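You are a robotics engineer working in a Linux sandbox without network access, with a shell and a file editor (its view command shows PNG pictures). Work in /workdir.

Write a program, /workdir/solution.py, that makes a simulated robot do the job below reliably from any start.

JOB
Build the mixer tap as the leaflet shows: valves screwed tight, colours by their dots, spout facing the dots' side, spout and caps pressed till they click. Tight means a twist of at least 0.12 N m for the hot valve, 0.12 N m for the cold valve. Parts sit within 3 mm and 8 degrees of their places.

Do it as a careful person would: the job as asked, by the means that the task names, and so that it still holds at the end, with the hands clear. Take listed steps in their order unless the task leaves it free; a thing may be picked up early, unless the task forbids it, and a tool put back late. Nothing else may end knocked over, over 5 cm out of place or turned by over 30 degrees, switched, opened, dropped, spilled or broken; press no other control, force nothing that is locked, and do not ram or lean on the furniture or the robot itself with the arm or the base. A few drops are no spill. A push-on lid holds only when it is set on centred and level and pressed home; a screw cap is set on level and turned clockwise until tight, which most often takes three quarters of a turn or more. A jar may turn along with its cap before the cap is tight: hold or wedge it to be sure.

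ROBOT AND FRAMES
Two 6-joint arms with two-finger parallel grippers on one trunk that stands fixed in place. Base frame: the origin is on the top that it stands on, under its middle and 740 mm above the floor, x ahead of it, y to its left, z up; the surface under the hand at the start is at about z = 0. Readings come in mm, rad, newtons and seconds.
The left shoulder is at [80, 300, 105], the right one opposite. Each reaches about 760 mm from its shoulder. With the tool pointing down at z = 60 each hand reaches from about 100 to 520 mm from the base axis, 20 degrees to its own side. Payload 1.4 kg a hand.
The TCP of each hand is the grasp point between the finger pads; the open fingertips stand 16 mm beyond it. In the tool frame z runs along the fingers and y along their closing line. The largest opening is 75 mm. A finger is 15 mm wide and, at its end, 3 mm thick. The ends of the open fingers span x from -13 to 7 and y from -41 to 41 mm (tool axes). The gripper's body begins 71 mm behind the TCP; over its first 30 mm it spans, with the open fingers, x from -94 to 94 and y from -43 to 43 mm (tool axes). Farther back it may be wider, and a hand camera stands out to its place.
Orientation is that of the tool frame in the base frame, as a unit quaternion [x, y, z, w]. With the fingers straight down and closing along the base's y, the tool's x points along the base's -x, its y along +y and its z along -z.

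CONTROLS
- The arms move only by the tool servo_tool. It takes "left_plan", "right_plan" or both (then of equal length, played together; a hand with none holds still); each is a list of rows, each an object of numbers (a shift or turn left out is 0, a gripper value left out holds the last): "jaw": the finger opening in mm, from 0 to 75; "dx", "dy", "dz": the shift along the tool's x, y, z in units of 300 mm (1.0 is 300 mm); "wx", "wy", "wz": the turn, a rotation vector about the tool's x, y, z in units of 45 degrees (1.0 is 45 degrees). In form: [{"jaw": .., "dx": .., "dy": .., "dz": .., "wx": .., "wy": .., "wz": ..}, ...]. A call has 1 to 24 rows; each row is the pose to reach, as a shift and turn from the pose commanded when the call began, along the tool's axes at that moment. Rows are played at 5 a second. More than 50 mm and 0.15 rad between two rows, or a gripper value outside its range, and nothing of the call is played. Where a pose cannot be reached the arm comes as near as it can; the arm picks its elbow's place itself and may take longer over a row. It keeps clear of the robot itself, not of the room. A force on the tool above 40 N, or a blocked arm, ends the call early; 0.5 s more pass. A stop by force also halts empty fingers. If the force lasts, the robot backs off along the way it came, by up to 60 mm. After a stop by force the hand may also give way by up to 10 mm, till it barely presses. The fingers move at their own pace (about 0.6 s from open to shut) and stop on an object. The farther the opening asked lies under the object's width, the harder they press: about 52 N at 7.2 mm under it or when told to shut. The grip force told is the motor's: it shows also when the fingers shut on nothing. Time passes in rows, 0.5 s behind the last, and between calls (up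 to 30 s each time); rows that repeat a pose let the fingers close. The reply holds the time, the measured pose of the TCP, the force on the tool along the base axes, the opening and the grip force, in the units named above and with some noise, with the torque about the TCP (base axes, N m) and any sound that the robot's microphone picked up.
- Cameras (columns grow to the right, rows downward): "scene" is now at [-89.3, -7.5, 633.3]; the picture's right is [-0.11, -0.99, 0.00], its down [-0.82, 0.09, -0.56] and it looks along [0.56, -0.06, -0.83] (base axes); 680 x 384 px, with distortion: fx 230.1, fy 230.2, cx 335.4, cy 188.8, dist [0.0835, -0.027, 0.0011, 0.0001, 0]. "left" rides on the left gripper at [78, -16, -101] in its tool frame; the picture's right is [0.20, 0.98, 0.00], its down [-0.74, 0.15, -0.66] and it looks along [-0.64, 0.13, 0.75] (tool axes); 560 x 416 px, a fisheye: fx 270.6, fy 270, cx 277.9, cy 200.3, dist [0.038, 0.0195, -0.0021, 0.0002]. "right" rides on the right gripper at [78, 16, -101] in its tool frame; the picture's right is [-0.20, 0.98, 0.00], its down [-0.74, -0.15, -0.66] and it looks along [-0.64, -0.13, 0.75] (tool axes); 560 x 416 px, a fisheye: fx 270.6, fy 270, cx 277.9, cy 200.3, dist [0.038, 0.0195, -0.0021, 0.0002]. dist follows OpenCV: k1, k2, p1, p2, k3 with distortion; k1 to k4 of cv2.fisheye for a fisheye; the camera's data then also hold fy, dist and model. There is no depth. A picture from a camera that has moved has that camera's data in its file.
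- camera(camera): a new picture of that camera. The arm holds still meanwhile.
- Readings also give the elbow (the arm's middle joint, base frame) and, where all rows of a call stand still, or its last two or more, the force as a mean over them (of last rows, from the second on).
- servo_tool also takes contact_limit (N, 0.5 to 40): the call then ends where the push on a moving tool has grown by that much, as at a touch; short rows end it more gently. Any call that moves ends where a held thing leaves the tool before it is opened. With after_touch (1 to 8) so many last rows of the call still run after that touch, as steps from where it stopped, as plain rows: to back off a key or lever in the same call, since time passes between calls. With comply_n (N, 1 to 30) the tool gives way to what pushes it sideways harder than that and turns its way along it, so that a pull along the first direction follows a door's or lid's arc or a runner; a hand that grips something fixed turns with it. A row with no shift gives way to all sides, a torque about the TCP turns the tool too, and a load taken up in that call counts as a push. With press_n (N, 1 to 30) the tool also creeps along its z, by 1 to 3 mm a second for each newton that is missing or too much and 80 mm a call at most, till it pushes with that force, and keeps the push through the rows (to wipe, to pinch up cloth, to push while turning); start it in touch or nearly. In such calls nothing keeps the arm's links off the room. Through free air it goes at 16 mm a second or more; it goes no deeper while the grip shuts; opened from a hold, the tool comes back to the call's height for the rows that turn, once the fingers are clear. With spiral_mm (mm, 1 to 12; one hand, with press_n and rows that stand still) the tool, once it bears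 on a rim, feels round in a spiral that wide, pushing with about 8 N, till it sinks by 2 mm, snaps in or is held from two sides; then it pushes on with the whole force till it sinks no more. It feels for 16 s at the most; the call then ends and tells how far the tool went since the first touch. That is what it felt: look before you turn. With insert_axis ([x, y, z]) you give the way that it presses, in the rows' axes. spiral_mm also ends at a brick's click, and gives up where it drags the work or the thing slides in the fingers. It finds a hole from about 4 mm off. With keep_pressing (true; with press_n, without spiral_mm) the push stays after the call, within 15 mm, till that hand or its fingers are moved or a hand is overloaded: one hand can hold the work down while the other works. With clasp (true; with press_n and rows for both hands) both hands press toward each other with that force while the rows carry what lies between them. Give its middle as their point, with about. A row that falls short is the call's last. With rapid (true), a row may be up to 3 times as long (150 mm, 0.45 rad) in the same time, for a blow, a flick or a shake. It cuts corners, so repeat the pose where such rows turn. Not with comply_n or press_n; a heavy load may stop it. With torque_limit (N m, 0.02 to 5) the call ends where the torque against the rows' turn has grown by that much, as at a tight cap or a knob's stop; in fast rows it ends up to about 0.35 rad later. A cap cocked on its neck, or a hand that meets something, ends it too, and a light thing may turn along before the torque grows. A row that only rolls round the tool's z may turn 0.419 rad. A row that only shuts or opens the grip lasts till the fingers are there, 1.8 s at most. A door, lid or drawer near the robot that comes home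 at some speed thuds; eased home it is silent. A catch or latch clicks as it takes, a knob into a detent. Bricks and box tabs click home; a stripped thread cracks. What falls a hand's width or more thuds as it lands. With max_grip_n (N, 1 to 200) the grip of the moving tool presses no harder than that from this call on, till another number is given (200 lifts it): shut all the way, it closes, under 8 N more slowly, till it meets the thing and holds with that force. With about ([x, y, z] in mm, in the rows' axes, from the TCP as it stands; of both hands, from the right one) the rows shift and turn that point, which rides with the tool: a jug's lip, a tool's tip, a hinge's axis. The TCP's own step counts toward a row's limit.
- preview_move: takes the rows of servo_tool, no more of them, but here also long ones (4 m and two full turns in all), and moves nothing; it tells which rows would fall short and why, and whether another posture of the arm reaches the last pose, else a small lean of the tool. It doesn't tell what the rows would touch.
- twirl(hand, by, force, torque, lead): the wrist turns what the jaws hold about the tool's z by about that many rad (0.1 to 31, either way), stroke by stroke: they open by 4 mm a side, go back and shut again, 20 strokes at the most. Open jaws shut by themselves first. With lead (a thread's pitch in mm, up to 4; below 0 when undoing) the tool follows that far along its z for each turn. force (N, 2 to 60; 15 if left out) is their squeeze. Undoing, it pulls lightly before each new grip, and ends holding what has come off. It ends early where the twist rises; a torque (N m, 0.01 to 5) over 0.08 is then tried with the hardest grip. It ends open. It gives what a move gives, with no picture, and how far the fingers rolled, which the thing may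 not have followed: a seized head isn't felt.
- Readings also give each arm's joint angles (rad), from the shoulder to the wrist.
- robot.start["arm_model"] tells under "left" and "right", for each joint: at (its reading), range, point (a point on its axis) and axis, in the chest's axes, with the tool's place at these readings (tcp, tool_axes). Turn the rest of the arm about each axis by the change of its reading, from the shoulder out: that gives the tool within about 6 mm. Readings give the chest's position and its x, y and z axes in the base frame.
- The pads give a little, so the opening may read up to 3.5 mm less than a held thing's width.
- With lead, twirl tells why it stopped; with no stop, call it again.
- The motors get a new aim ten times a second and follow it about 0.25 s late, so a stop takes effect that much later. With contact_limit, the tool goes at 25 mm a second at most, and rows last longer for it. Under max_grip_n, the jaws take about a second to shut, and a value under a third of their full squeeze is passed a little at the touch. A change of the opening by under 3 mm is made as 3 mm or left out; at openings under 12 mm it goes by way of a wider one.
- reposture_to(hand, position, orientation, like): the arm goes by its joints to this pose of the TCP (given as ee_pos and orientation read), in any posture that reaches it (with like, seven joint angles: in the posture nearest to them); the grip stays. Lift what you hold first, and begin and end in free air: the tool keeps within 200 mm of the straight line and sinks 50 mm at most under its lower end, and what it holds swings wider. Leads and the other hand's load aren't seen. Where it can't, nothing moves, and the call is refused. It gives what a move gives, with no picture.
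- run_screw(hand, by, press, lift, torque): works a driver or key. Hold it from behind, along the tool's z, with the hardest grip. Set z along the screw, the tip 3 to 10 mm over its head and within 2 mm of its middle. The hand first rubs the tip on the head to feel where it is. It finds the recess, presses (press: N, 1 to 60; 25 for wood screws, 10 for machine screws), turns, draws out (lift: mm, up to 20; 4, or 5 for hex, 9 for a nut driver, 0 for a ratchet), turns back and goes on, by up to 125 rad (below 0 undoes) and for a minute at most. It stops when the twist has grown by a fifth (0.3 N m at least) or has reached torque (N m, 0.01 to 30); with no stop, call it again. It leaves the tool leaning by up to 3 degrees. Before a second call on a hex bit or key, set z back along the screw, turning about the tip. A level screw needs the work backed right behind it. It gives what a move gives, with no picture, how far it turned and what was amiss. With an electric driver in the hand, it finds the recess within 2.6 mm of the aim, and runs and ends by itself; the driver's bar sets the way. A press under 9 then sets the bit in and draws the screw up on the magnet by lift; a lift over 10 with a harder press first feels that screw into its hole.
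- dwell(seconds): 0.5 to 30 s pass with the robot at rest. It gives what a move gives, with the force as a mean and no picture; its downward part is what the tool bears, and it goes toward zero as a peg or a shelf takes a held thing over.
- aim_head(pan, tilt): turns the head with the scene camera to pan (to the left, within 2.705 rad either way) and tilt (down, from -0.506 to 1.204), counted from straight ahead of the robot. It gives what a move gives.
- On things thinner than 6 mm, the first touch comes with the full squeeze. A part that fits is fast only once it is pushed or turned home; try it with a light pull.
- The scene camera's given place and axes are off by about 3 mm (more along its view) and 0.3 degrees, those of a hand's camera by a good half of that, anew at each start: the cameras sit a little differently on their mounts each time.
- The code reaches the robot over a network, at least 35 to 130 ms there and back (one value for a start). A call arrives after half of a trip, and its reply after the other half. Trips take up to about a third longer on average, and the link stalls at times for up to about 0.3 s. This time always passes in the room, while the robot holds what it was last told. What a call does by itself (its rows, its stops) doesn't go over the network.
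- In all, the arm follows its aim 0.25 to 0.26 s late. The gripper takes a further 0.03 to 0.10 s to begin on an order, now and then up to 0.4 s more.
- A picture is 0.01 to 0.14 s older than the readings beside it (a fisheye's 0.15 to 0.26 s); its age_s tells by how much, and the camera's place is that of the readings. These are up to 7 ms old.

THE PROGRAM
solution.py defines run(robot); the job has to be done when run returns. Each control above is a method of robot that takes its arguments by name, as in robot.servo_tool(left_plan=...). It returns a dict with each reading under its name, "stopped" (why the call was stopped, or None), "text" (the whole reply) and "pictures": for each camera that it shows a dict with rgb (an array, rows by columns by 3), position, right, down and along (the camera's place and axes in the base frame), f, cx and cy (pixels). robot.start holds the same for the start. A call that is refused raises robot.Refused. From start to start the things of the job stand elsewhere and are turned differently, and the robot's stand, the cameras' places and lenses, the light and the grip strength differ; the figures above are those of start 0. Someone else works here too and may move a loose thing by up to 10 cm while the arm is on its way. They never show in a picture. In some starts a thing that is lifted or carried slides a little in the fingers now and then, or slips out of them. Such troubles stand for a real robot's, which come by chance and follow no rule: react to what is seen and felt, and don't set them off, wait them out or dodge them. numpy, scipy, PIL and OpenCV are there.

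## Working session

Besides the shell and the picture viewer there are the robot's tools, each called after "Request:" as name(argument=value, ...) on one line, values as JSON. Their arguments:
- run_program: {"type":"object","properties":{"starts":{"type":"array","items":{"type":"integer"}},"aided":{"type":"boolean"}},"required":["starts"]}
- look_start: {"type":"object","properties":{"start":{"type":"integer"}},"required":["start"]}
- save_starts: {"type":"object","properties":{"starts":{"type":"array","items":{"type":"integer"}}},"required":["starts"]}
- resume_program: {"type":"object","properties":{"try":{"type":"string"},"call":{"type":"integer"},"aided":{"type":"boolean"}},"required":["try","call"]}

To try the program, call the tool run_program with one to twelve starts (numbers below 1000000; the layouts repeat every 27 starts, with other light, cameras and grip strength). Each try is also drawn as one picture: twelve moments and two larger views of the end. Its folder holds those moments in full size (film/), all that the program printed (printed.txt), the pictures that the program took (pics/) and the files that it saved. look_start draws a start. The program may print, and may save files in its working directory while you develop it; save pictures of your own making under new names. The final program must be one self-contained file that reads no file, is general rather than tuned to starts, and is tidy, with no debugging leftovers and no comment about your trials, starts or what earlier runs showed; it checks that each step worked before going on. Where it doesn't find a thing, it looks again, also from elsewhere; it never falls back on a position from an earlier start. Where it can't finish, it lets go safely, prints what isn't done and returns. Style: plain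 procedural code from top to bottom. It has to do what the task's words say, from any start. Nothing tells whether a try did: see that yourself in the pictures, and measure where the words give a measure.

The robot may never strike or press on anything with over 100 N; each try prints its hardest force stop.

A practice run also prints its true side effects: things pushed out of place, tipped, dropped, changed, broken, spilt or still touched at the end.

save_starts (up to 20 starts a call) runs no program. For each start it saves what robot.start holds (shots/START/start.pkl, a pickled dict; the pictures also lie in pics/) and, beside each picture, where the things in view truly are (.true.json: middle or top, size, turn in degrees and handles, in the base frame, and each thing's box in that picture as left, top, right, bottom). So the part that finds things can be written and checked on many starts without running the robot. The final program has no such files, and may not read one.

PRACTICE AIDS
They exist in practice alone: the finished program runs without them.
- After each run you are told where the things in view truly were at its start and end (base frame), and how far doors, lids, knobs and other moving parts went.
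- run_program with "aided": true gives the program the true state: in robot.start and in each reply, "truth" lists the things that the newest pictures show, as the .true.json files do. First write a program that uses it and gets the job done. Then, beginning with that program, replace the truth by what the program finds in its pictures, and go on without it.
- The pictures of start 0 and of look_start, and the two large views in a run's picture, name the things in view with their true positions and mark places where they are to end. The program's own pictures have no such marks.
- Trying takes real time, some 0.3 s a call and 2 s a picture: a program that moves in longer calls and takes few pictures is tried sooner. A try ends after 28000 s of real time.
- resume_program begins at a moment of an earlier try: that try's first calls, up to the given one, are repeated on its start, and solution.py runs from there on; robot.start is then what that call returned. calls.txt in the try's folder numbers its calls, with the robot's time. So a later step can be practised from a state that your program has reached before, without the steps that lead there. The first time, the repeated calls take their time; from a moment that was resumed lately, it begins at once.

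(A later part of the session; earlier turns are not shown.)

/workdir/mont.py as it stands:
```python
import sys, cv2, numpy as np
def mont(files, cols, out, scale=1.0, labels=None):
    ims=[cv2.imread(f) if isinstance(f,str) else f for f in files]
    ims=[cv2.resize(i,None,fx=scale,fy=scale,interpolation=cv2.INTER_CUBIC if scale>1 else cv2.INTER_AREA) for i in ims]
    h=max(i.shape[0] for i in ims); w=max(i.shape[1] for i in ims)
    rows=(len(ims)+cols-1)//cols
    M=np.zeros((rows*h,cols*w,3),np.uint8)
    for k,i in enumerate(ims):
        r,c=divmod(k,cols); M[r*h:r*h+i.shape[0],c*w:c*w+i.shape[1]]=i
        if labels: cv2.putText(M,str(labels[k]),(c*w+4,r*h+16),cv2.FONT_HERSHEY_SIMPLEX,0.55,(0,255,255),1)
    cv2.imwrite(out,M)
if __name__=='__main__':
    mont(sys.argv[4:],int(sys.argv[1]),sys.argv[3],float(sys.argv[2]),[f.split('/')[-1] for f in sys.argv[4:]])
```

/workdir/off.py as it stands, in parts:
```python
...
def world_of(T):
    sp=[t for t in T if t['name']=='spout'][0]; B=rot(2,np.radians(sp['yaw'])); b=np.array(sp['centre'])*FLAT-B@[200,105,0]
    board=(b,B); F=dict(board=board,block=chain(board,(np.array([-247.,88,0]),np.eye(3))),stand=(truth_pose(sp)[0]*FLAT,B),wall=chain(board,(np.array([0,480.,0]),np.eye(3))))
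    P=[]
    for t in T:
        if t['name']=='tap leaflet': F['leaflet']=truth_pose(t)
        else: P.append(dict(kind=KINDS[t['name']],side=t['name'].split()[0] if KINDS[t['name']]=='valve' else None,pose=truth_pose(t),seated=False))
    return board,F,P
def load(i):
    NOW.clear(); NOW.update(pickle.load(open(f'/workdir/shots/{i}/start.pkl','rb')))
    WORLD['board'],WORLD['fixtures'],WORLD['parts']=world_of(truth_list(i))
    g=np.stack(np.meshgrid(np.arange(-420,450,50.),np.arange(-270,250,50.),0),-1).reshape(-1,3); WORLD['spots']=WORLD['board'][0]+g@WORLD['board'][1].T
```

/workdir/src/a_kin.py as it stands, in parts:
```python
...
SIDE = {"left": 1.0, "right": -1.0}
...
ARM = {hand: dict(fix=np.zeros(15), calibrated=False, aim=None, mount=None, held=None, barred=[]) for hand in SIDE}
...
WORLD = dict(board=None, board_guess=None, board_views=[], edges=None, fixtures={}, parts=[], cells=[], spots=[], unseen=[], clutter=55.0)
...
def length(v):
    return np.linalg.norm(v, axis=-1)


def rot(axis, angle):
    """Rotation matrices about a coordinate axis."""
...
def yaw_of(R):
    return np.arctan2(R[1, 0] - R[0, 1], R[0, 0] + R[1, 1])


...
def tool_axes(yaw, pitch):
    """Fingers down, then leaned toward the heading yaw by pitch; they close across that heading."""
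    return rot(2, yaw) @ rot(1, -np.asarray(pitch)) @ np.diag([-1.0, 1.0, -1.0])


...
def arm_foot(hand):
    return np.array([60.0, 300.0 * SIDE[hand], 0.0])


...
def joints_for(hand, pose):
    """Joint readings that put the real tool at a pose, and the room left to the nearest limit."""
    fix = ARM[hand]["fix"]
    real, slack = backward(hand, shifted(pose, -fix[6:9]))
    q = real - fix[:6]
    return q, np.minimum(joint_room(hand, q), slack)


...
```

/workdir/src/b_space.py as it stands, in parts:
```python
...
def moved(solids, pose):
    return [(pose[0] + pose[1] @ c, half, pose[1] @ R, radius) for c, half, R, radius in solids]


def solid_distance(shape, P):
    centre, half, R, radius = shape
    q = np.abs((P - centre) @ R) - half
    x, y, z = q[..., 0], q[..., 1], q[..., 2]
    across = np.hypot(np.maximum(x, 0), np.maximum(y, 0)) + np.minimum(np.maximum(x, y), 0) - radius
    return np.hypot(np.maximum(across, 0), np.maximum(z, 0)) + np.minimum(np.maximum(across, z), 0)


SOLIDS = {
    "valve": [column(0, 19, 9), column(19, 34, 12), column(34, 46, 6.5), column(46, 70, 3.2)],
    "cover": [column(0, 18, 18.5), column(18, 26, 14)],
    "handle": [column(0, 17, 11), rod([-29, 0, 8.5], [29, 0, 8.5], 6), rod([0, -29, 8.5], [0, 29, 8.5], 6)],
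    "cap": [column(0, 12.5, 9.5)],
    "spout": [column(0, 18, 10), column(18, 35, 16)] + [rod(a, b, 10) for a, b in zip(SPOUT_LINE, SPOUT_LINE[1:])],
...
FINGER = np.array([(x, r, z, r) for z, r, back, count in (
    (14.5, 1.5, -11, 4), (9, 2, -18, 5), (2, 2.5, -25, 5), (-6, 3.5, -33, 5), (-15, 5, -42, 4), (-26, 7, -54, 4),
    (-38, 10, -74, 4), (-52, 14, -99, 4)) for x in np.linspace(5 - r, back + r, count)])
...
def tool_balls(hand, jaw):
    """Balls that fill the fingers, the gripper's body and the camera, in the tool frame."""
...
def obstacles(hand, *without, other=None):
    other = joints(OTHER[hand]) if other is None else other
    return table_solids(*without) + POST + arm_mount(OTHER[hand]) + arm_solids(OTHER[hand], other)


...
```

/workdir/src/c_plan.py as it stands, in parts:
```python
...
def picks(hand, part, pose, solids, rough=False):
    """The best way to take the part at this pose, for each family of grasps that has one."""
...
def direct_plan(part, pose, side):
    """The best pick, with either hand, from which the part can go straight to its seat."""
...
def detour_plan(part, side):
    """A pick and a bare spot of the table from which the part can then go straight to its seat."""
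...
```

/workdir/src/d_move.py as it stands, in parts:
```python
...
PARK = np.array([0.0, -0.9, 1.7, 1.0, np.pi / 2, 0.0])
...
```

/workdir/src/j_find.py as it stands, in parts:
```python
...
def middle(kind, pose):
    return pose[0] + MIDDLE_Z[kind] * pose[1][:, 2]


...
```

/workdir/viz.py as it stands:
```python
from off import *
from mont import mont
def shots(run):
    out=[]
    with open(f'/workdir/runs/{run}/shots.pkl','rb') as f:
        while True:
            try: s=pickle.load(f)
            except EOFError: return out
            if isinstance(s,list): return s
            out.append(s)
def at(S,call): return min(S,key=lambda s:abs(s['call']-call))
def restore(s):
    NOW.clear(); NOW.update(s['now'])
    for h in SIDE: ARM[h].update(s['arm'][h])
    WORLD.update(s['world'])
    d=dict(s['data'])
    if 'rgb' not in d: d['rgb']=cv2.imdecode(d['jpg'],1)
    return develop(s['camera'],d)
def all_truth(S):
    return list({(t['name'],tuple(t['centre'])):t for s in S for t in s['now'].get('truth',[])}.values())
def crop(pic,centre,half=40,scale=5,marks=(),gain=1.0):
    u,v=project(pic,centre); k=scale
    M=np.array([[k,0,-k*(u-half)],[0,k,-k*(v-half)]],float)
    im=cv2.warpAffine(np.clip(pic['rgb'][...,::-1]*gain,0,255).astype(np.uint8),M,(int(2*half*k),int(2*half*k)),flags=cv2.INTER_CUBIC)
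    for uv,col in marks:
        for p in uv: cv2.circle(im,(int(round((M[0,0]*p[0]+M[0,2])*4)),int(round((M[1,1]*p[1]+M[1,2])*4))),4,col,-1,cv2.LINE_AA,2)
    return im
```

View /workdir/v/a.png

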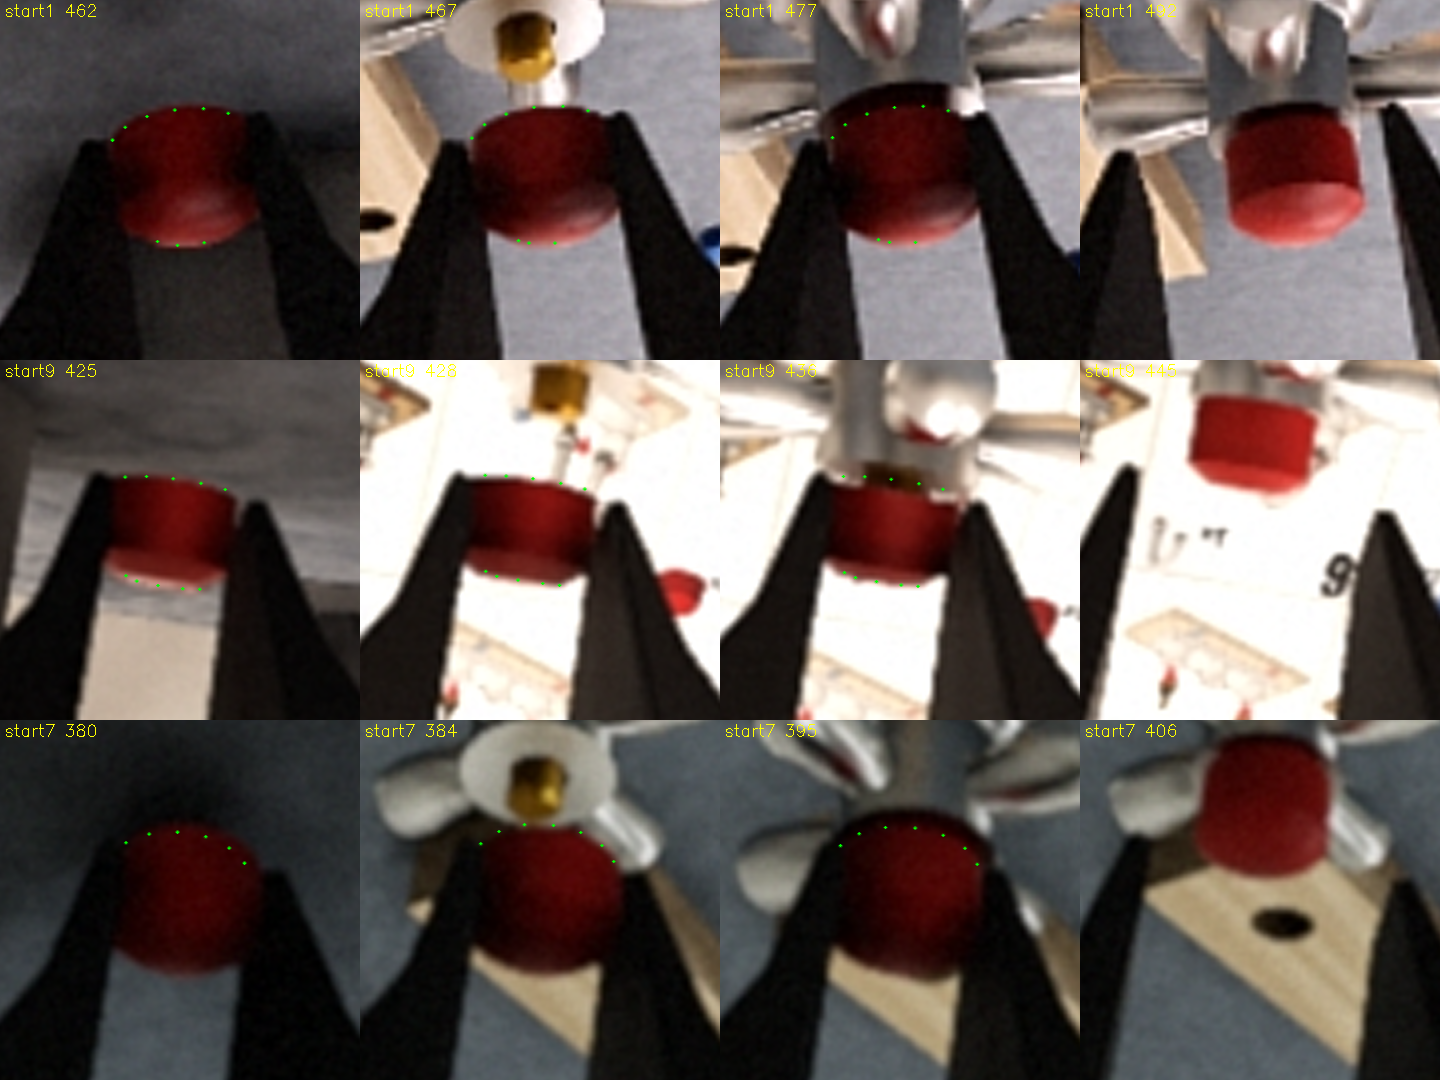

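```bash
cd /workdir && ls runs/028_start9 runs/028_start9/pics | head -30; sed -n 436,445p runs/028_start9/calls.txt | cut -c1-400; cat > t2.py <<'E'
from viz import *
for run in ('028_start1','028_start9','028_start7','027_start22'):
    S=shots(run); print(run)
    for s in S:
        if s['call']>380 and 'put_in_place' in s['tag']:
            T=[t for t in s['now'].get('truth',[]) if t['name'] in('index cap','cross handle') and t['centre'][2]>60]
            print(s['call'],s['tag'].split('/')[-1],[(t['name'][:5],t['centre'],t['tilt']) for t in T])
print(T[0])
E
python3 t2.py | cut -c1-330
```

```text
runs/028_start9:
calls.txt
film
film.png
log.txt
pics
printed.txt
shots.pkl
solution.py
state_cap_hot.pkl
state_cover_cold.pkl
state_cover_hot.pkl
state_handle_cold.pkl
state_handle_hot.pkl
state_valve_cold.pkl
state_valve_hot.pkl

runs/028_start9/pics:
000_left.json
000_left.png
000_right.json
000_right.png
000_scene.json
000_scene.png
007_scene.json
007_scene.png
009_scene.json
009_scene.png
011_scene.json
011_scene.png
436 838.7 s camera
437 841.5 s servo_tool
438 844.0 s servo_tool
439 846.6 s servo_tool
440 847.5 s servo_tool
441 848.4 s servo_tool
442 849.4 s servo_tool
443 850.7 s servo_tool
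444 852.5 s servo_tool
445 852.5 s camera
028_start1
386 feed []
389 put_in_place []
404 feed [('cross', [308.0, 166.0, 134.0], 1)]
416 feed [('cross', [307.0, 166.0, 99.0], 1)]
419 put_in_place [('cross', [307.0, 166.0, 97.0], 1)]
434 feed [('cross', [198.0, 62.0, 127.0], 3), ('cross', [307.0, 166.0, 97.0], 1)]
447 feed [('cross', [201.0, 60.0, 99.0], 2), ('cross', [307.0, 166.0, 97.0], 1)]
450 put_in_place [('cross', [201.0, 60.0, 97.0], 1), ('cross', [307.0, 166.0, 97.0], 1)]
467 feed [('cross', [201.0, 60.0, 97.0], 1), ('cross', [307.0, 166.0, 97.0], 1), ('index', [307.0, 167.0, 130.0], 1)]
477 feed [('cross', [201.0, 60.0, 97.0], 1), ('cross', [307.0, 166.0, 97.0], 1), ('index', [308.0, 166.0, 114.0], 1)]
492 put_in_place [('cross', [201.0, 60.0, 97.0], 1), ('cross', [308.0, 166.0, 97.0], 1), ('index', [308.0, 166.0, 114.0], 0)]
028_start9
386 feed [('cross', [235.0, 99.0, 134.0], 5), ('cross', [343.0, 202.0, 97.0], 1)]
396 feed [('cross', [235.0, 98.0, 121.0], 0), ('cross', [343.0, 202.0, 97.0], 1)]
399 feed [('cross', [236.0, 97.0, 133.0], 3), ('cross', [343.0, 202.0, 97.0], 1)]
411 feed [('cross', [237.0, 96.0, 99.0], 2), ('cross', [343.0, 202.0, 97.0], 1)]
414 put_in_place [('cross', [237.0, 96.0, 97.0], 1), ('cross', [343.0, 202.0, 97.0], 1)]
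428 feed [('cross', [237.0, 96.0, 97.0], 1), ('cross', [343.0, 202.0, 97.0], 1), ('index', [343.0, 200.0, 129.0], 4)]
436 feed [('cross', [237.0, 96.0, 97.0], 1), ('cross', [343.0, 202.0, 97.0], 1), ('index', [344.0, 201.0, 114.0], 8)]
445 put_in_place [('cross', [237.0, 96.0, 97.0], 1), ('cross', [343.0, 201.0, 97.0], 1), ('index', [343.0, 202.0, 112.0], 1)]
028_start7
384 feed [('cross', [272.0, 60.0, 98.0], 1), ('cross', [378.0, 166.0, 97.0], 1), ('index', [375.0, 168.0, 131.0], 1)]
395 feed [('cross', [272.0, 60.0, 98.0], 1), ('cross', [378.0, 166.0, 97.0], 1), ('index', [379.0, 166.0, 114.0], 2)]
406 put_in_place [('cross', [272.0, 60.0, 98.0], 1), ('cross', [378.0, 166.0, 97.0], 1), ('index', [378.0, 166.0, 113.0], 0)]
418 feed [('cross', [272.0, 60.0, 98.0], 1), ('cross', [378.0, 166.0, 97.0], 1), ('index', [378.0, 166.0, 113.0], 0), ('index', [272.0, 59.0, 128.0], 1)]
427 feed [('cross', [272.0, 60.0, 97.0], 1), ('cross', [378.0, 166.0, 97.0], 1), ('index', [378.0, 166.0, 113.0], 0), ('index', [273.0, 60.0, 114.0], 1)]
434 put_in_place [('cross', [272.0, 60.0, 97.0], 1), ('cross', [378.0, 166.0, 97.0], 1), ('index', [378.0, 166.0, 113.0], 0), ('index', [272.0, 60.0, 113.0], 0)]
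027_start22
387 feed [('cross', [379.0, 166.0, 98.0], 1), ('cross', [272.0, 61.0, 98.0], 0), ('index', [376.0, 166.0, 130.0], 6)]
397 feed [('cross', [379.0, 166.0, 98.0], 1), ('cross', [272.0, 61.0, 98.0], 0), ('index', [378.0, 166.0, 115.0], 6)]
405 put_in_place [('cross', [379.0, 166.0, 98.0], 1), ('cross', [272.0, 61.0, 98.0], 0), ('index', [378.0, 166.0, 113.0], 0)]
419 feed [('cross', [379.0, 166.0, 98.0], 1), ('cross', [272.0, 61.0, 98.0], 0), ('index', [378.0, 166.0, 113.0], 0), ('index', [269.0, 62.0, 131.0], 1)]
427 feed [('cross', [379.0, 166.0, 98.0], 1), ('cross', [272.0, 61.0, 98.0], 0), ('index', [378.0, 166.0, 113.0], 0), ('index', [272.0, 60.0, 114.0], 0)]
437 put_in_place [('cross', [379.0, 166.0, 98.0], 1), ('cross', [272.0, 60.0, 97.0], 1), ('index', [378.0, 166.0, 113.0], 0), ('index', [272.0, 60.0, 113.0], 0)]
451 feed [('cross', [379.0, 166.0, 98.0], 1), ('cross', [272.0, 60.0, 97.0], 1), ('index', [378.0, 166.0, 113.0], 0), ('index', [272.0, 60.0, 113.0], 0)]
457 feed [('cross', [379.0, 166.0, 98.0], 1), ('cross', [272.0, 60.0, 97.0], 1), ('index', [378.0, 166.0, 113.0], 0), ('index', [272.0, 60.0, 113.0], 0)]
461 feed [('cross', [379.0, 166.0, 98.0], 1), ('cross', [272.0, 60.0, 97.0], 1), ('index', [378.0, 166.0, 113.0], 0), ('index', [272.0, 60.0, 113.0], 0)]
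473 feed [('cross', [379.0, 166.0, 98.0], 1), ('cross', [272.0, 60.0, 97.0], 1), ('index', [378.0, 166.0, 113.0], 0), ('index', [272.0, 60.0, 113.0], 0)]
486 put_in_place [('cross', [379.0, 166.0, 98.0], 1), ('cross', [272.0, 60.0, 97.0], 1), ('index', [378.0, 166.0, 113.0], 0), ('index', [272.0, 60.0, 113.0], 0)]
{'name': 'cross handle', 'centre': [379.0, 166.0, 98.0], 'size': [58.0, 58.0, 17.0], 'yaw': -136.0, 'tilt': 1, 'foot_top_z': [88.0, 107.0]}
```

```bash
cd /workdir && grep " 440 " runs/028_start9/log.txt; cat runs/028_start9/printed.txt; grep -h -B1 -A1 "SOUND" runs/02[5-8]*/log.txt | cut -c1-200
```

```text
 440     STOP stopped in row 2 (left hand): the force on the tool passed its limit at 46 N (the readings are from after the stop); the commanded pose is now the measured one 
 440     PRESS 30 at [335.3 212.5 117.4] F [-7.2  3.9  7.1] w 17.8 ['stops so far: 1, the hardest at 46 N', 'stopped in row 2 (left hand): the force on the tool passed its limit at 46 N (the readings are from after the stop); the commanded pose is now the measured one']
Not done: hot cap, cold cap, spout
 395    press_home left
 396     SOUND heard: snap
 398    press_home -> False at [370.9 174.2 110.6] F [-13.9   9.   29.6] w 17.8
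--
 399     PRESS 16 at [368.7 167.6 119. ] F [-9.2  0.7 16.5] w 17.8 ['heard: snap']
 399     SOUND heard: snap
 402    press_home -> True at [368.5 167.2 122.3] F [-4.   1.8  1.8] w 17.8
--
 430     PRESS 23 at [268.5  66.8 115.5] F [-7.5  8.5 20.5] w 18.2 ['heard: snap']
 430     SOUND heard: snap
 434    press_home -> True at [268.5  65.9 120.7] F [-2.4  2.9  2.6] w 17.8
--
 476     PRESS 23 at [325.7 110.4  97.9] F [ -3.1 -20.   20.6] w 18.2 ['heard: snap']
 476     SOUND heard: snap
 483    press_home -> True at [326.4 110.  105.6] F [-2.1 -7.7  0.2] w 18.2
--
 398     PRESS 23 at [375.4 166.7 114.8] F [-5.5  2.5 22.9] w 17.9 ['heard: snap']
 398     SOUND heard: snap
 403    press_home -> True at [375.9 167.  120.7] F [-1.5  0.5  0. ] w 17.9
--
 429     PRESS 16 at [269.   67.5 123. ] F [-4.5  3.7 14.1] w 17.7 ['heard: snap']
 429     SOUND heard: snap
 431    press_home -> True at [269.2  67.3 124. ] F [-3.5  2.4  2.2] w 17.7
```

```bash
cd /workdir && grep -A12 "mount spout" runs/028_start7/log.txt | cut -c1-220; cat > t1.py <<'E'
from viz import *
S=shots('028_start7'); ims=[];lab=[]
for s in [s for s in S if 430<s['call']<443]+[S[-20]]:
    p=restore(s); ims.append(p['rgb'][...,::-1].copy()); lab.append(s['call'])
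    print(s['call'],[t for t in s['now'].get('truth',[]) if t['name']=='spout'])
print(WORLD['fixtures']['stand'][0], WORLD['board'][0])
mont(ims,3,'v/a.png',1,lab)
E
python3 t1.py
```

```text
 434  mount spout None
 434   plan_for [ spout [ 294.1 -136.6   10.7] t0] None -> [ spout [ 294.1 -136.6   10.7] t0, plan right w18 j36 s-1.2 tool [ 294.1 -144.2   76.6] lean 59] 
 434   pick_up  spout [ 294.1 -136.6   10.7] t0 plan right w18 j36 s-1.2 tool [ 294.1 -144.2   76.6] lean 59
 437    refit pic  spout [ 294.1 -136.6   10.7] t0 -> False 
 437   pick_up -> False 
 437   inspect  spout [ 294.1 -136.6   10.7] t0
 440    look_at [ 294.1 -136.6   70.7] 150 240  spout [ 294.1 -136.6   10.7] t0 -> pic 
 442    look_at [ 294.1 -136.6   70.7] 200 300.00  spout [ 286.1 -132.5   10.6] t0 -> pic 
 442   inspect -> None 
 443    STOP stopped in row 16 (right hand): the force on the tool passed its limit at 44 N (the readings are from after the stop); the commanded pose is now the measured one 
 445   look_at [ 263.  -113.1    0. ] 240 330 -> pic 
 447   look_at [ 333.7 -114.3    0. ] 240 330 -> pic 
 448    STOP stopped in row 21 (right hand): the force on the tool passed its limit at 41 N (the readings are from after the stop); the commanded pose is now the measured one 
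434 [{'name': 'spout', 'centre': [260.0, -104.0, 88.0], 'size': [32.0, 118.0, 161.0], 'yaw': -135.0, 'tilt': 0, 'foot_top_z': [7.0, 168.0]}]
437 [{'name': 'spout', 'centre': [260.0, -104.0, 88.0], 'size': [32.0, 118.0, 161.0], 'yaw': -135.0, 'tilt': 0, 'foot_top_z': [7.0, 168.0]}]
440 [{'name': 'spout', 'centre': [260.0, -104.0, 88.0], 'size': [32.0, 118.0, 161.0], 'yaw': -135.0, 'tilt': 0, 'foot_top_z': [7.0, 168.0]}]
442 [{'name': 'spout', 'centre': [260.0, -104.0, 88.0], 'size': [32.0, 118.0, 161.0], 'yaw': -135.0, 'tilt': 0, 'foot_top_z': [7.0, 168.0]}]
629 [{'name': 'spout', 'centre': [328.0, -166.0, 85.0], 'size': [32.0, 118.0, 161.0], 'yaw': 51.0, 'tilt': 6, 'foot_top_z': [-2.0, 171.0]}]
[ 288.85 -137.14    1.13] [328.06 113.81   0.  ]
```

View /workdir/v/a.png

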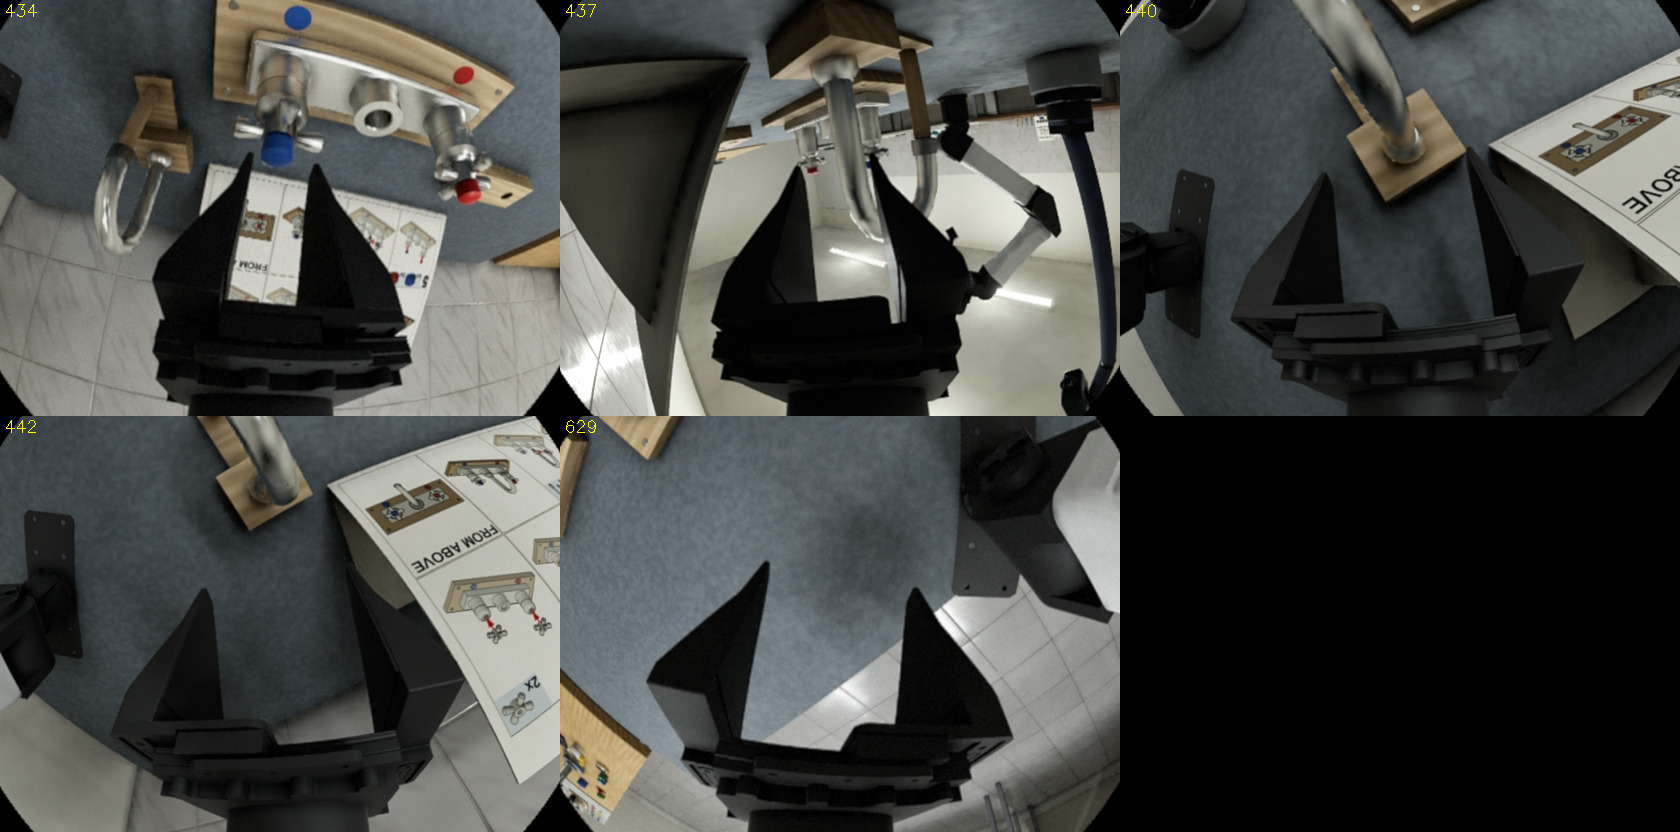

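```bash
cd /workdir; grep -A14 "mount valve cold" runs/028_start2/log.txt | cut -c1-230; grep -A14 "mount valve hot" runs/028_start5/log.txt | cut -c1-230;  grep -A9 "mount valve cold" runs/028_start5/log.txt | cut -c1-230; cat > t1.py <<'E'
from viz import *
ims=[];lab=[]
for run,a,b in (('028_start2',255,282),('028_start5',68,94),('028_start5',192,203)):
  S=shots(run)
  for s in [s for s in S if a<s['call']<b]:
    p=restore(s); T=[t for t in s['now'].get('truth',[]) if 'valve' in t['name'] and 'cover' not in t['name']]
    print(run,s['call'],s['tag'],[(t['name'][:3],t['centre'],t['yaw'],t['tilt']) for t in T], p['eye'])
    ims.append(p['rgb'][...,::-1].copy()); lab.append('%s %d'%(run[4:],s['call']))
mont(ims,4,'v/a.png',0.8,lab)
E
python3 t1.py
```

```text
 254  mount valve cold
 254   plan_for [cold valve [664.5 299.5  14.9] t97] cold -> [cold valve [664.5 299.5  14.9] t97, plan left w24 j57 s-4.3 tool [643.6 327.   17.2] lean 42 spot [520.2 393.5  15.9]] 
 254   pick_up cold valve [664.5 299.5  14.9] t97 plan left w24 j57 s-4.3 tool [643.6 327.   17.2] lean 42 spot [520.2 393.5  15.9]
 258    refit pic cold valve [664.5 299.5  14.9] t97 -> True 
 265   pick_up -> False 
 265   inspect cold valve [666.6 304.5  14.2] t97
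 268    look_at [649.9 334.9   9.8] 150 240 cold valve [666.6 304.5  14.2] t97 -> pic 
 268   inspect -> None 
 268   plan_for [cold valve [676.2 306.1  15.3] t98] cold -> [cold valve [676.2 306.1  15.3] t98, plan left w18 j32 s-4.4 tool [664.3 316.7  17. ] lean 44 spot [665.7 417.3  15.9]] 
 268   pick_up cold valve [676.2 306.1  15.3] t98 plan left w18 j32 s-4.4 tool [664.3 316.7  17. ] lean 44 spot [665.7 417.3  15.9]
 271    refit pic cold valve [676.2 306.1  15.3] t98 -> True 
 278   pick_up -> False 
 278   inspect cold valve [678.5 302.8  14.4] t97
 281    look_at [654.4 327.9  10.1] 150 240 cold valve [678.5 302.8  14.4] t97 -> pic 
 281   inspect -> None 
  67  mount valve hot
  67   plan_for [hot valve [631.6 206.5  15. ] t98] hot -> [hot valve [631.6 206.5  15. ] t98, plan left w18 j32 s-4.3 tool [617.4 199.3  16.8] lean 44 spot [532.7 319.8  15.9]] 
  67   pick_up hot valve [631.6 206.5  15. ] t98 plan left w18 j32 s-4.3 tool [617.4 199.3  16.8] lean 44 spot [532.7 319.8  15.9]
  71    refit pic hot valve [631.6 206.5  15. ] t98 -> True 
  78   pick_up -> False 
  78   inspect hot valve [630.9 204.1  15.4] t98
  81    look_at [598.6 191.4  10.6] 150 240 hot valve [630.9 204.1  15.4] t98 -> pic 
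  81   inspect -> None 
  81   plan_for [hot valve [634.1 199.6  15.2] t98] hot -> [hot valve [634.1 199.6  15.2] t98, plan left w18 j40 s-4.4 tool [620.4 192.2  17.2] lean 42 spot [581.6 115.5  15.9]] 
  81   pick_up hot valve [634.1 199.6  15.2] t98 plan left w18 j40 s-4.4 tool [620.4 192.2  17.2] lean 42 spot [581.6 115.5  15.9]
  84    refit pic hot valve [634.1 199.6  15.2] t98 -> True 
  91   pick_up -> False 
  91   inspect hot valve [631.6 198.8  16.8] t98
  93    look_at [598.4 188.8  12.2] 150 240 hot valve [631.6 198.8  16.8] t98 -> pic 
  93   inspect -> None 
 191  mount valve cold
 191   plan_for [cold valve [658.5 255.1  14.9] t97] cold -> [cold valve [658.5 255.1  14.9] t97, plan left w24 j57 s-4.7 tool [675.8 268.6  17.7] lean 37 spot [418.5 353.   15.9]] 
 191   pick_up cold valve [658.5 255.1  14.9] t97 plan left w24 j57 s-4.7 tool [675.8 268.6  17.7] lean 37 spot [418.5 353.   15.9]
 193    refit pic cold valve [658.5 255.1  14.9] t97 -> True 
 197    STOP stopped in row 3 (left hand): the force on the tool passed its limit at 50 N (the readings are from after the stop); the commanded pose is now the measured one 
 199   pick_up -> False 
 199   inspect cold valve [657.3 257.1  13.6] t97
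 201    look_at [689.7 269.6   9.4] 150 240 cold valve [657.3 257.1  13.6] t97 -> pic 
 201   inspect -> None 
 201   plan_for [cold valve [656.4 255.3  14.7] t98] cold -> [None, None] 
028_start2 258 mount/pick_up [('hot', [378.0, 237.0, 77.0], 111.0, 0), ('col', [648.0, 328.0, 11.0], 115.0, 98)] [492.01 361.58  75.99]
028_start2 268 mount/inspect/look_at [('hot', [378.0, 237.0, 77.0], 111.0, 0), ('col', [651.0, 327.0, 11.0], 134.0, 98)] [639.39 319.09 189.92]
028_start2 271 mount/pick_up [('hot', [378.0, 237.0, 77.0], 111.0, 0), ('col', [651.0, 327.0, 11.0], 134.0, 98)] [530.45 403.87  68.17]
028_start2 281 mount/inspect/look_at [('hot', [378.0, 237.0, 77.0], 111.0, 0), ('col', [655.0, 323.0, 11.0], 139.0, 98)] [639.11 271.91 189.49]
028_start5 71 mount/pick_up [('hot', [596.0, 191.0, 11.0], -158.0, 98), ('col', [683.0, 266.0, 11.0], 22.0, 98)] [489.88 105.36  67.03]
028_start5 81 mount/inspect/look_at [('hot', [598.0, 189.0, 11.0], -163.0, 98), ('col', [683.0, 266.0, 11.0], 22.0, 98)] [589.92 203.13 184.63]
028_start5 84 mount/pick_up [('hot', [598.0, 189.0, 11.0], -163.0, 98), ('col', [683.0, 266.0, 11.0], 22.0, 98)] [515.65  75.18  70.25]
028_start5 93 mount/inspect/look_at [('hot', [604.0, 179.0, 11.0], -146.0, 98), ('col', [683.0, 266.0, 11.0], 22.0, 98)] [590.17 195.89 188.64]
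028_start5 193 mount/pick_up [('hot', [414.0, 202.0, 77.0], 81.0, 0), ('col', [683.0, 266.0, 11.0], 22.0, 98)] [532.5  312.39  83.44]
028_start5 201 mount/inspect/look_at [('hot', [414.0, 202.0, 77.0], 81.0, 0), ('col', [683.0, 266.0, 11.0], 22.0, 98)] [637.12 300.32 198.18]
```

View /workdir/v/a.png

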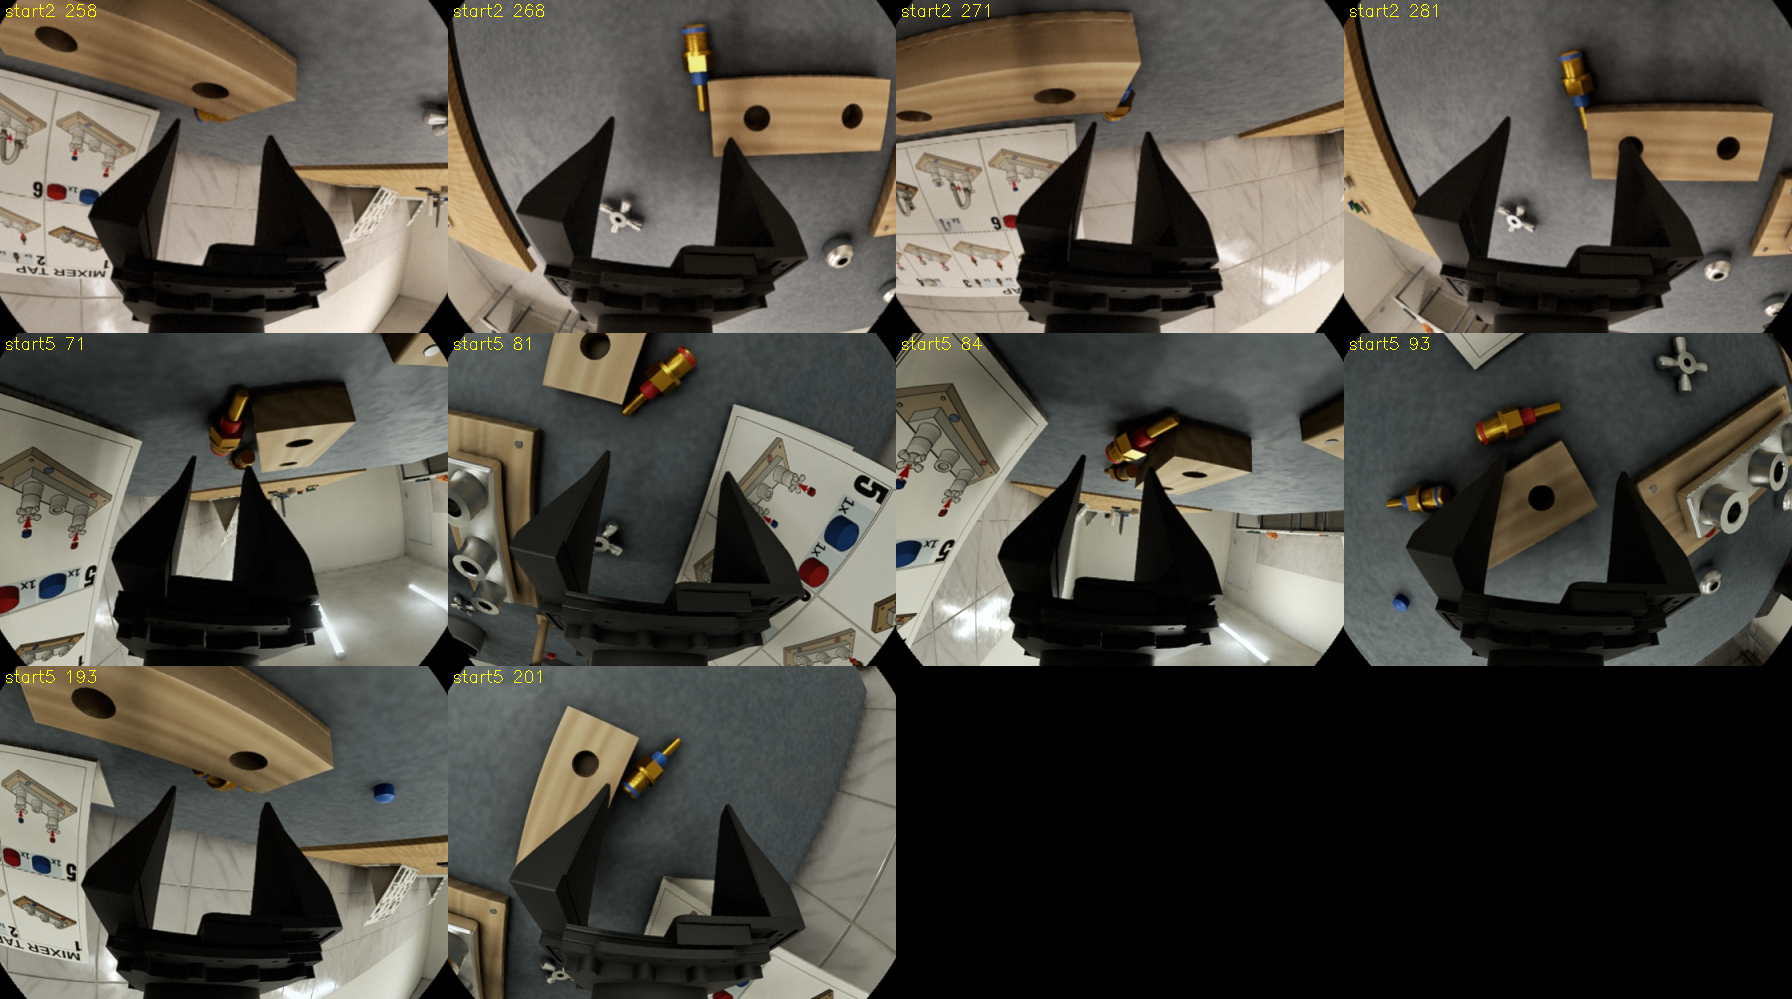

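```bash
cd /workdir && sed -i 's/np.array(\[-247.,88,0\])/np.array([-250.,90,0])/' off.py && cat > p2.py <<'E'
from off import *
from multiprocessing import Pool
def one(i):
    load(i)
    for h in SIDE: ARM[h]['calibrated']=True
    b=WORLD['board']; out=[]
    for p in WORLD['parts']:
        side=p['side'] or ('hot' if p['kind']!='spout' else None)
        c=middle(p['kind'],p['pose']); r=min(length((c-arm_foot(h))[:2]) for h in SIDE)
        d=direct_plan(p,p['pose'],side)
        if d: continue
        n=sum(len(picks(h,p,p['pose'],obstacles(h,p,other=PARK),True)) for h in SIDE)
        e=detour_plan(p,side) if n else None
        loc=(c-b[0])@b[1]
        gap=solid_distance(moved(SOLIDS['block'],WORLD['fixtures']['block'])[0],c)
        out.append('%s r%d b(%d,%d)%s n%d %s'%(p['kind'],r,loc[0],loc[1],' gap%d'%gap if gap<50 else '',n,'w%d'%e['width'] if e else 'NONE'))
    return '%d n=%d board(%d,%d) y%d: '%(i,len(WORLD['parts']),b[0][0],b[0][1],np.degrees(yaw_of(b[1])))+' | '.join(out)
if __name__=='__main__':
    with Pool(2) as P:
        for l in P.imap(one,range(27)): print(l,flush=True)
E
OMP_NUM_THREADS=1 timeout 570 python3 p2.py
```

```text
0 n=9 board(362,146) y-135: handle r713 b(-372,208) n0 NONE | valve r456 b(-179,34) gap25 n6 w10 | valve r502 b(-264,18) gap41 n44 w24
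1 n=9 board(256,111) y-135: valve r345 b(-176,21) gap38 n39 w24 | valve r422 b(-336,-24) n61 w24
2 n=9 board(327,182) y-135: valve r431 b(-212,18) gap41 n61 w24 | valve r588 b(-329,124) gap6 n2 w18
3 n=9 board(256,182) y-135: cap r133 b(424,81) n1 w19 | valve r505 b(-336,97) gap11 n0 NONE
4 n=9 board(360,-2) y180: valve r428 b(-96,133) n33 w24 | valve r577 b(-253,132) gap12 n0 NONE
5 n=9 board(362,146) y-135: valve r546 b(-196,133) gap13 n0 NONE | valve r623 b(-311,142) gap22 n0 NONE
6 n=9 board(362,146) y-135: valve r510 b(-140,125) gap35 n20 w24 | valve r687 b(-246,268) n0 NONE
7 n=9 board(327,111) y-135: 
8 n=9 board(383,-238) y-45: cover r685 b(281,230) n0 NONE
9 n=9 board(291,146) y-135: 
10 n=9 board(256,111) y-135: valve r501 b(-254,156) gap36 n13 w24 | valve r541 b(-346,139) gap29 n11 w24
11 n=8 board(327,182) y-135: 
12 n=9 board(383,-238) y-45: valve r345 b(-157,72) gap17 n13 w18
13 n=9 board(327,111) y-135: handle r666 b(-369,191) n0 NONE | valve r463 b(-303,-29) n57 w24
14 n=9 board(327,111) y-135: 
15 n=9 board(327,111) y-135: valve r558 b(-263,136) gap16 n0 NONE
16 n=9 board(440,2) y0: cap r731 b(290,-8) n0 NONE | valve r281 b(-263,42) gap18 n17 w18
17 n=9 board(327,111) y-135: valve r466 b(-74,126) n34 w24 | valve r565 b(-222,170) n19 w24
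18 n=9 board(327,111) y-135: valve r526 b(-125,172) n51 w24 | valve r593 b(-297,154) gap34 n6 w24
19 n=9 board(252,260) y-90: valve r291 b(-158,75) gap17 n7 w18
20 n=9 board(362,146) y-135: valve r602 b(-263,154) gap34 n4 w10
21 n=9 board(291,76) y-135: valve r479 b(-165,126) gap11 n32 w18
22 n=9 board(327,111) y-135: 
23 n=9 board(252,310) y-90: valve r309 b(-47,112) n32 w24
24 n=9 board(256,252) y-135: valve r369 b(-201,34) gap25 n15 w18 | valve r336 b(-217,-79) n55 w24
25 n=9 board(327,111) y-135: valve r546 b(-159,179) n46 w24 | valve r588 b(-273,165) gap45 n3 w10
26 n=9 board(291,146) y-135: valve r454 b(-163,126) gap13 n8 w18 | valve r602 b(-275,232) n5 w24
```

```bash
cd /workdir && cat > p3.py <<'E'
from off import *
load(0); h='left'
for tipz in (3,12):
 for jaw in (0,14,28):
  row=[]
  for roll in (0,15,30,45,60,75,90,-30,-60,-90):
    best=(0,0)
    for pitch in range(30,75):
        R=tool_axes(0,np.radians(pitch))@rot(2,np.radians(roll))
        B=tool_balls(h,jaw); P=B[:,:3]@R.T; low=P[:,2]-B[:,3]; n=2*len(FINGER)
        k=low[:n].argmin(); z=tipz-low[k]
        if (low[n:]+z).min()<3: break
        rs=np.arange(500,800,1.); p=np.c_[rs+60,np.full(len(rs),300.),np.full(len(rs),z)]
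        q,room=joints_for(h,(p,np.tile(R,(len(rs),1,1))))
        ok=room>0.012
        if ok.any(): best=max(best,(int(rs[ok].max()+P[k,0]),pitch))
    row.append('%d:%d@%d'%(roll,*best))
  print('tipz',tipz,'jaw',jaw,' '.join(row))
E
python3 p3.py; python3 - <<'E'
import json
for i in (0,6,8,13,16,3,4,5,15,2,20,25):
    T={}
    for c in ['scene','left','right']:
        for t in json.load(open(f'/workdir/shots/{i}/pics/000_{c}.true.json'))['things']: T[(t['name'],tuple(t['centre']))]=t
    print(i,[(t['name'][:7],t['centre'][:2],t['yaw']) for t in T.values() if (t['centre'][0]>560 and t['name']!='tap leaflet')])
E
```

```text
tipz 3 jaw 0 0:685@49 15:683@48 30:693@50 45:710@53 60:733@58 75:750@62 90:752@60 -30:712@55 -60:756@66 -90:752@60
tipz 3 jaw 14 0:685@49 15:685@49 30:695@51 45:710@54 60:736@60 75:757@66 90:758@64 -30:718@57 -60:762@70 -90:758@64
tipz 3 jaw 28 0:685@49 15:684@49 30:696@52 45:714@56 60:742@63 75:763@70 90:763@68 -30:719@58 -60:766@73 -90:763@68
tipz 12 jaw 0 0:696@52 15:697@52 30:704@53 45:723@57 60:744@62 75:764@68 90:763@65 -30:726@59 -60:767@72 -90:763@65
tipz 12 jaw 14 0:696@52 15:695@52 30:705@54 45:723@58 60:747@64 75:767@71 90:766@68 -30:726@60 -60:770@74 -90:766@68
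tipz 12 jaw 28 0:696@52 15:698@53 30:709@56 45:726@60 60:752@67 75:765@71 90:763@68 -30:731@62 -60:768@74 -90:763@68
0 [('cross h', [773.0, 263.0], 146.0), ('cold va', [562.0, 321.0], -90.0)]
6 [('cold va', [726.0, 131.0], -134.0)]
8 [('valve c', [745.0, -275.0], 113.0), ('spout', [599.0, -306.0], -45.0)]
13 [('valve c', [691.0, 413.0], -28.0), ('cross h', [724.0, 238.0], 35.0), ('index c', [604.0, 419.0], -99.0)]
16 [('index c', [730.0, -6.0], 115.0), ('spout', [640.0, 107.0], 0.0)]
3 [('cold va', [563.0, 352.0], -64.0), ('index c', [588.0, 456.0], 50.0)]
4 [('cold va', [613.0, -135.0], 7.0)]
5 [('hot val', [596.0, 191.0], -158.0), ('cold va', [683.0, 266.0], 22.0), ('index c', [707.0, 403.0], 100.0)]
15 [('cross h', [580.0, 496.0], -52.0), ('cold va', [610.0, 202.0], 36.0)]
2 [('cross h', [621.0, 505.0], -169.0), ('cold va', [648.0, 328.0], 115.0)]
20 [('hot val', [658.0, 224.0], 3.0)]
25 [('hot val', [567.0, 97.0], 43.0), ('cold va', [638.0, 188.0], -130.0)]
```

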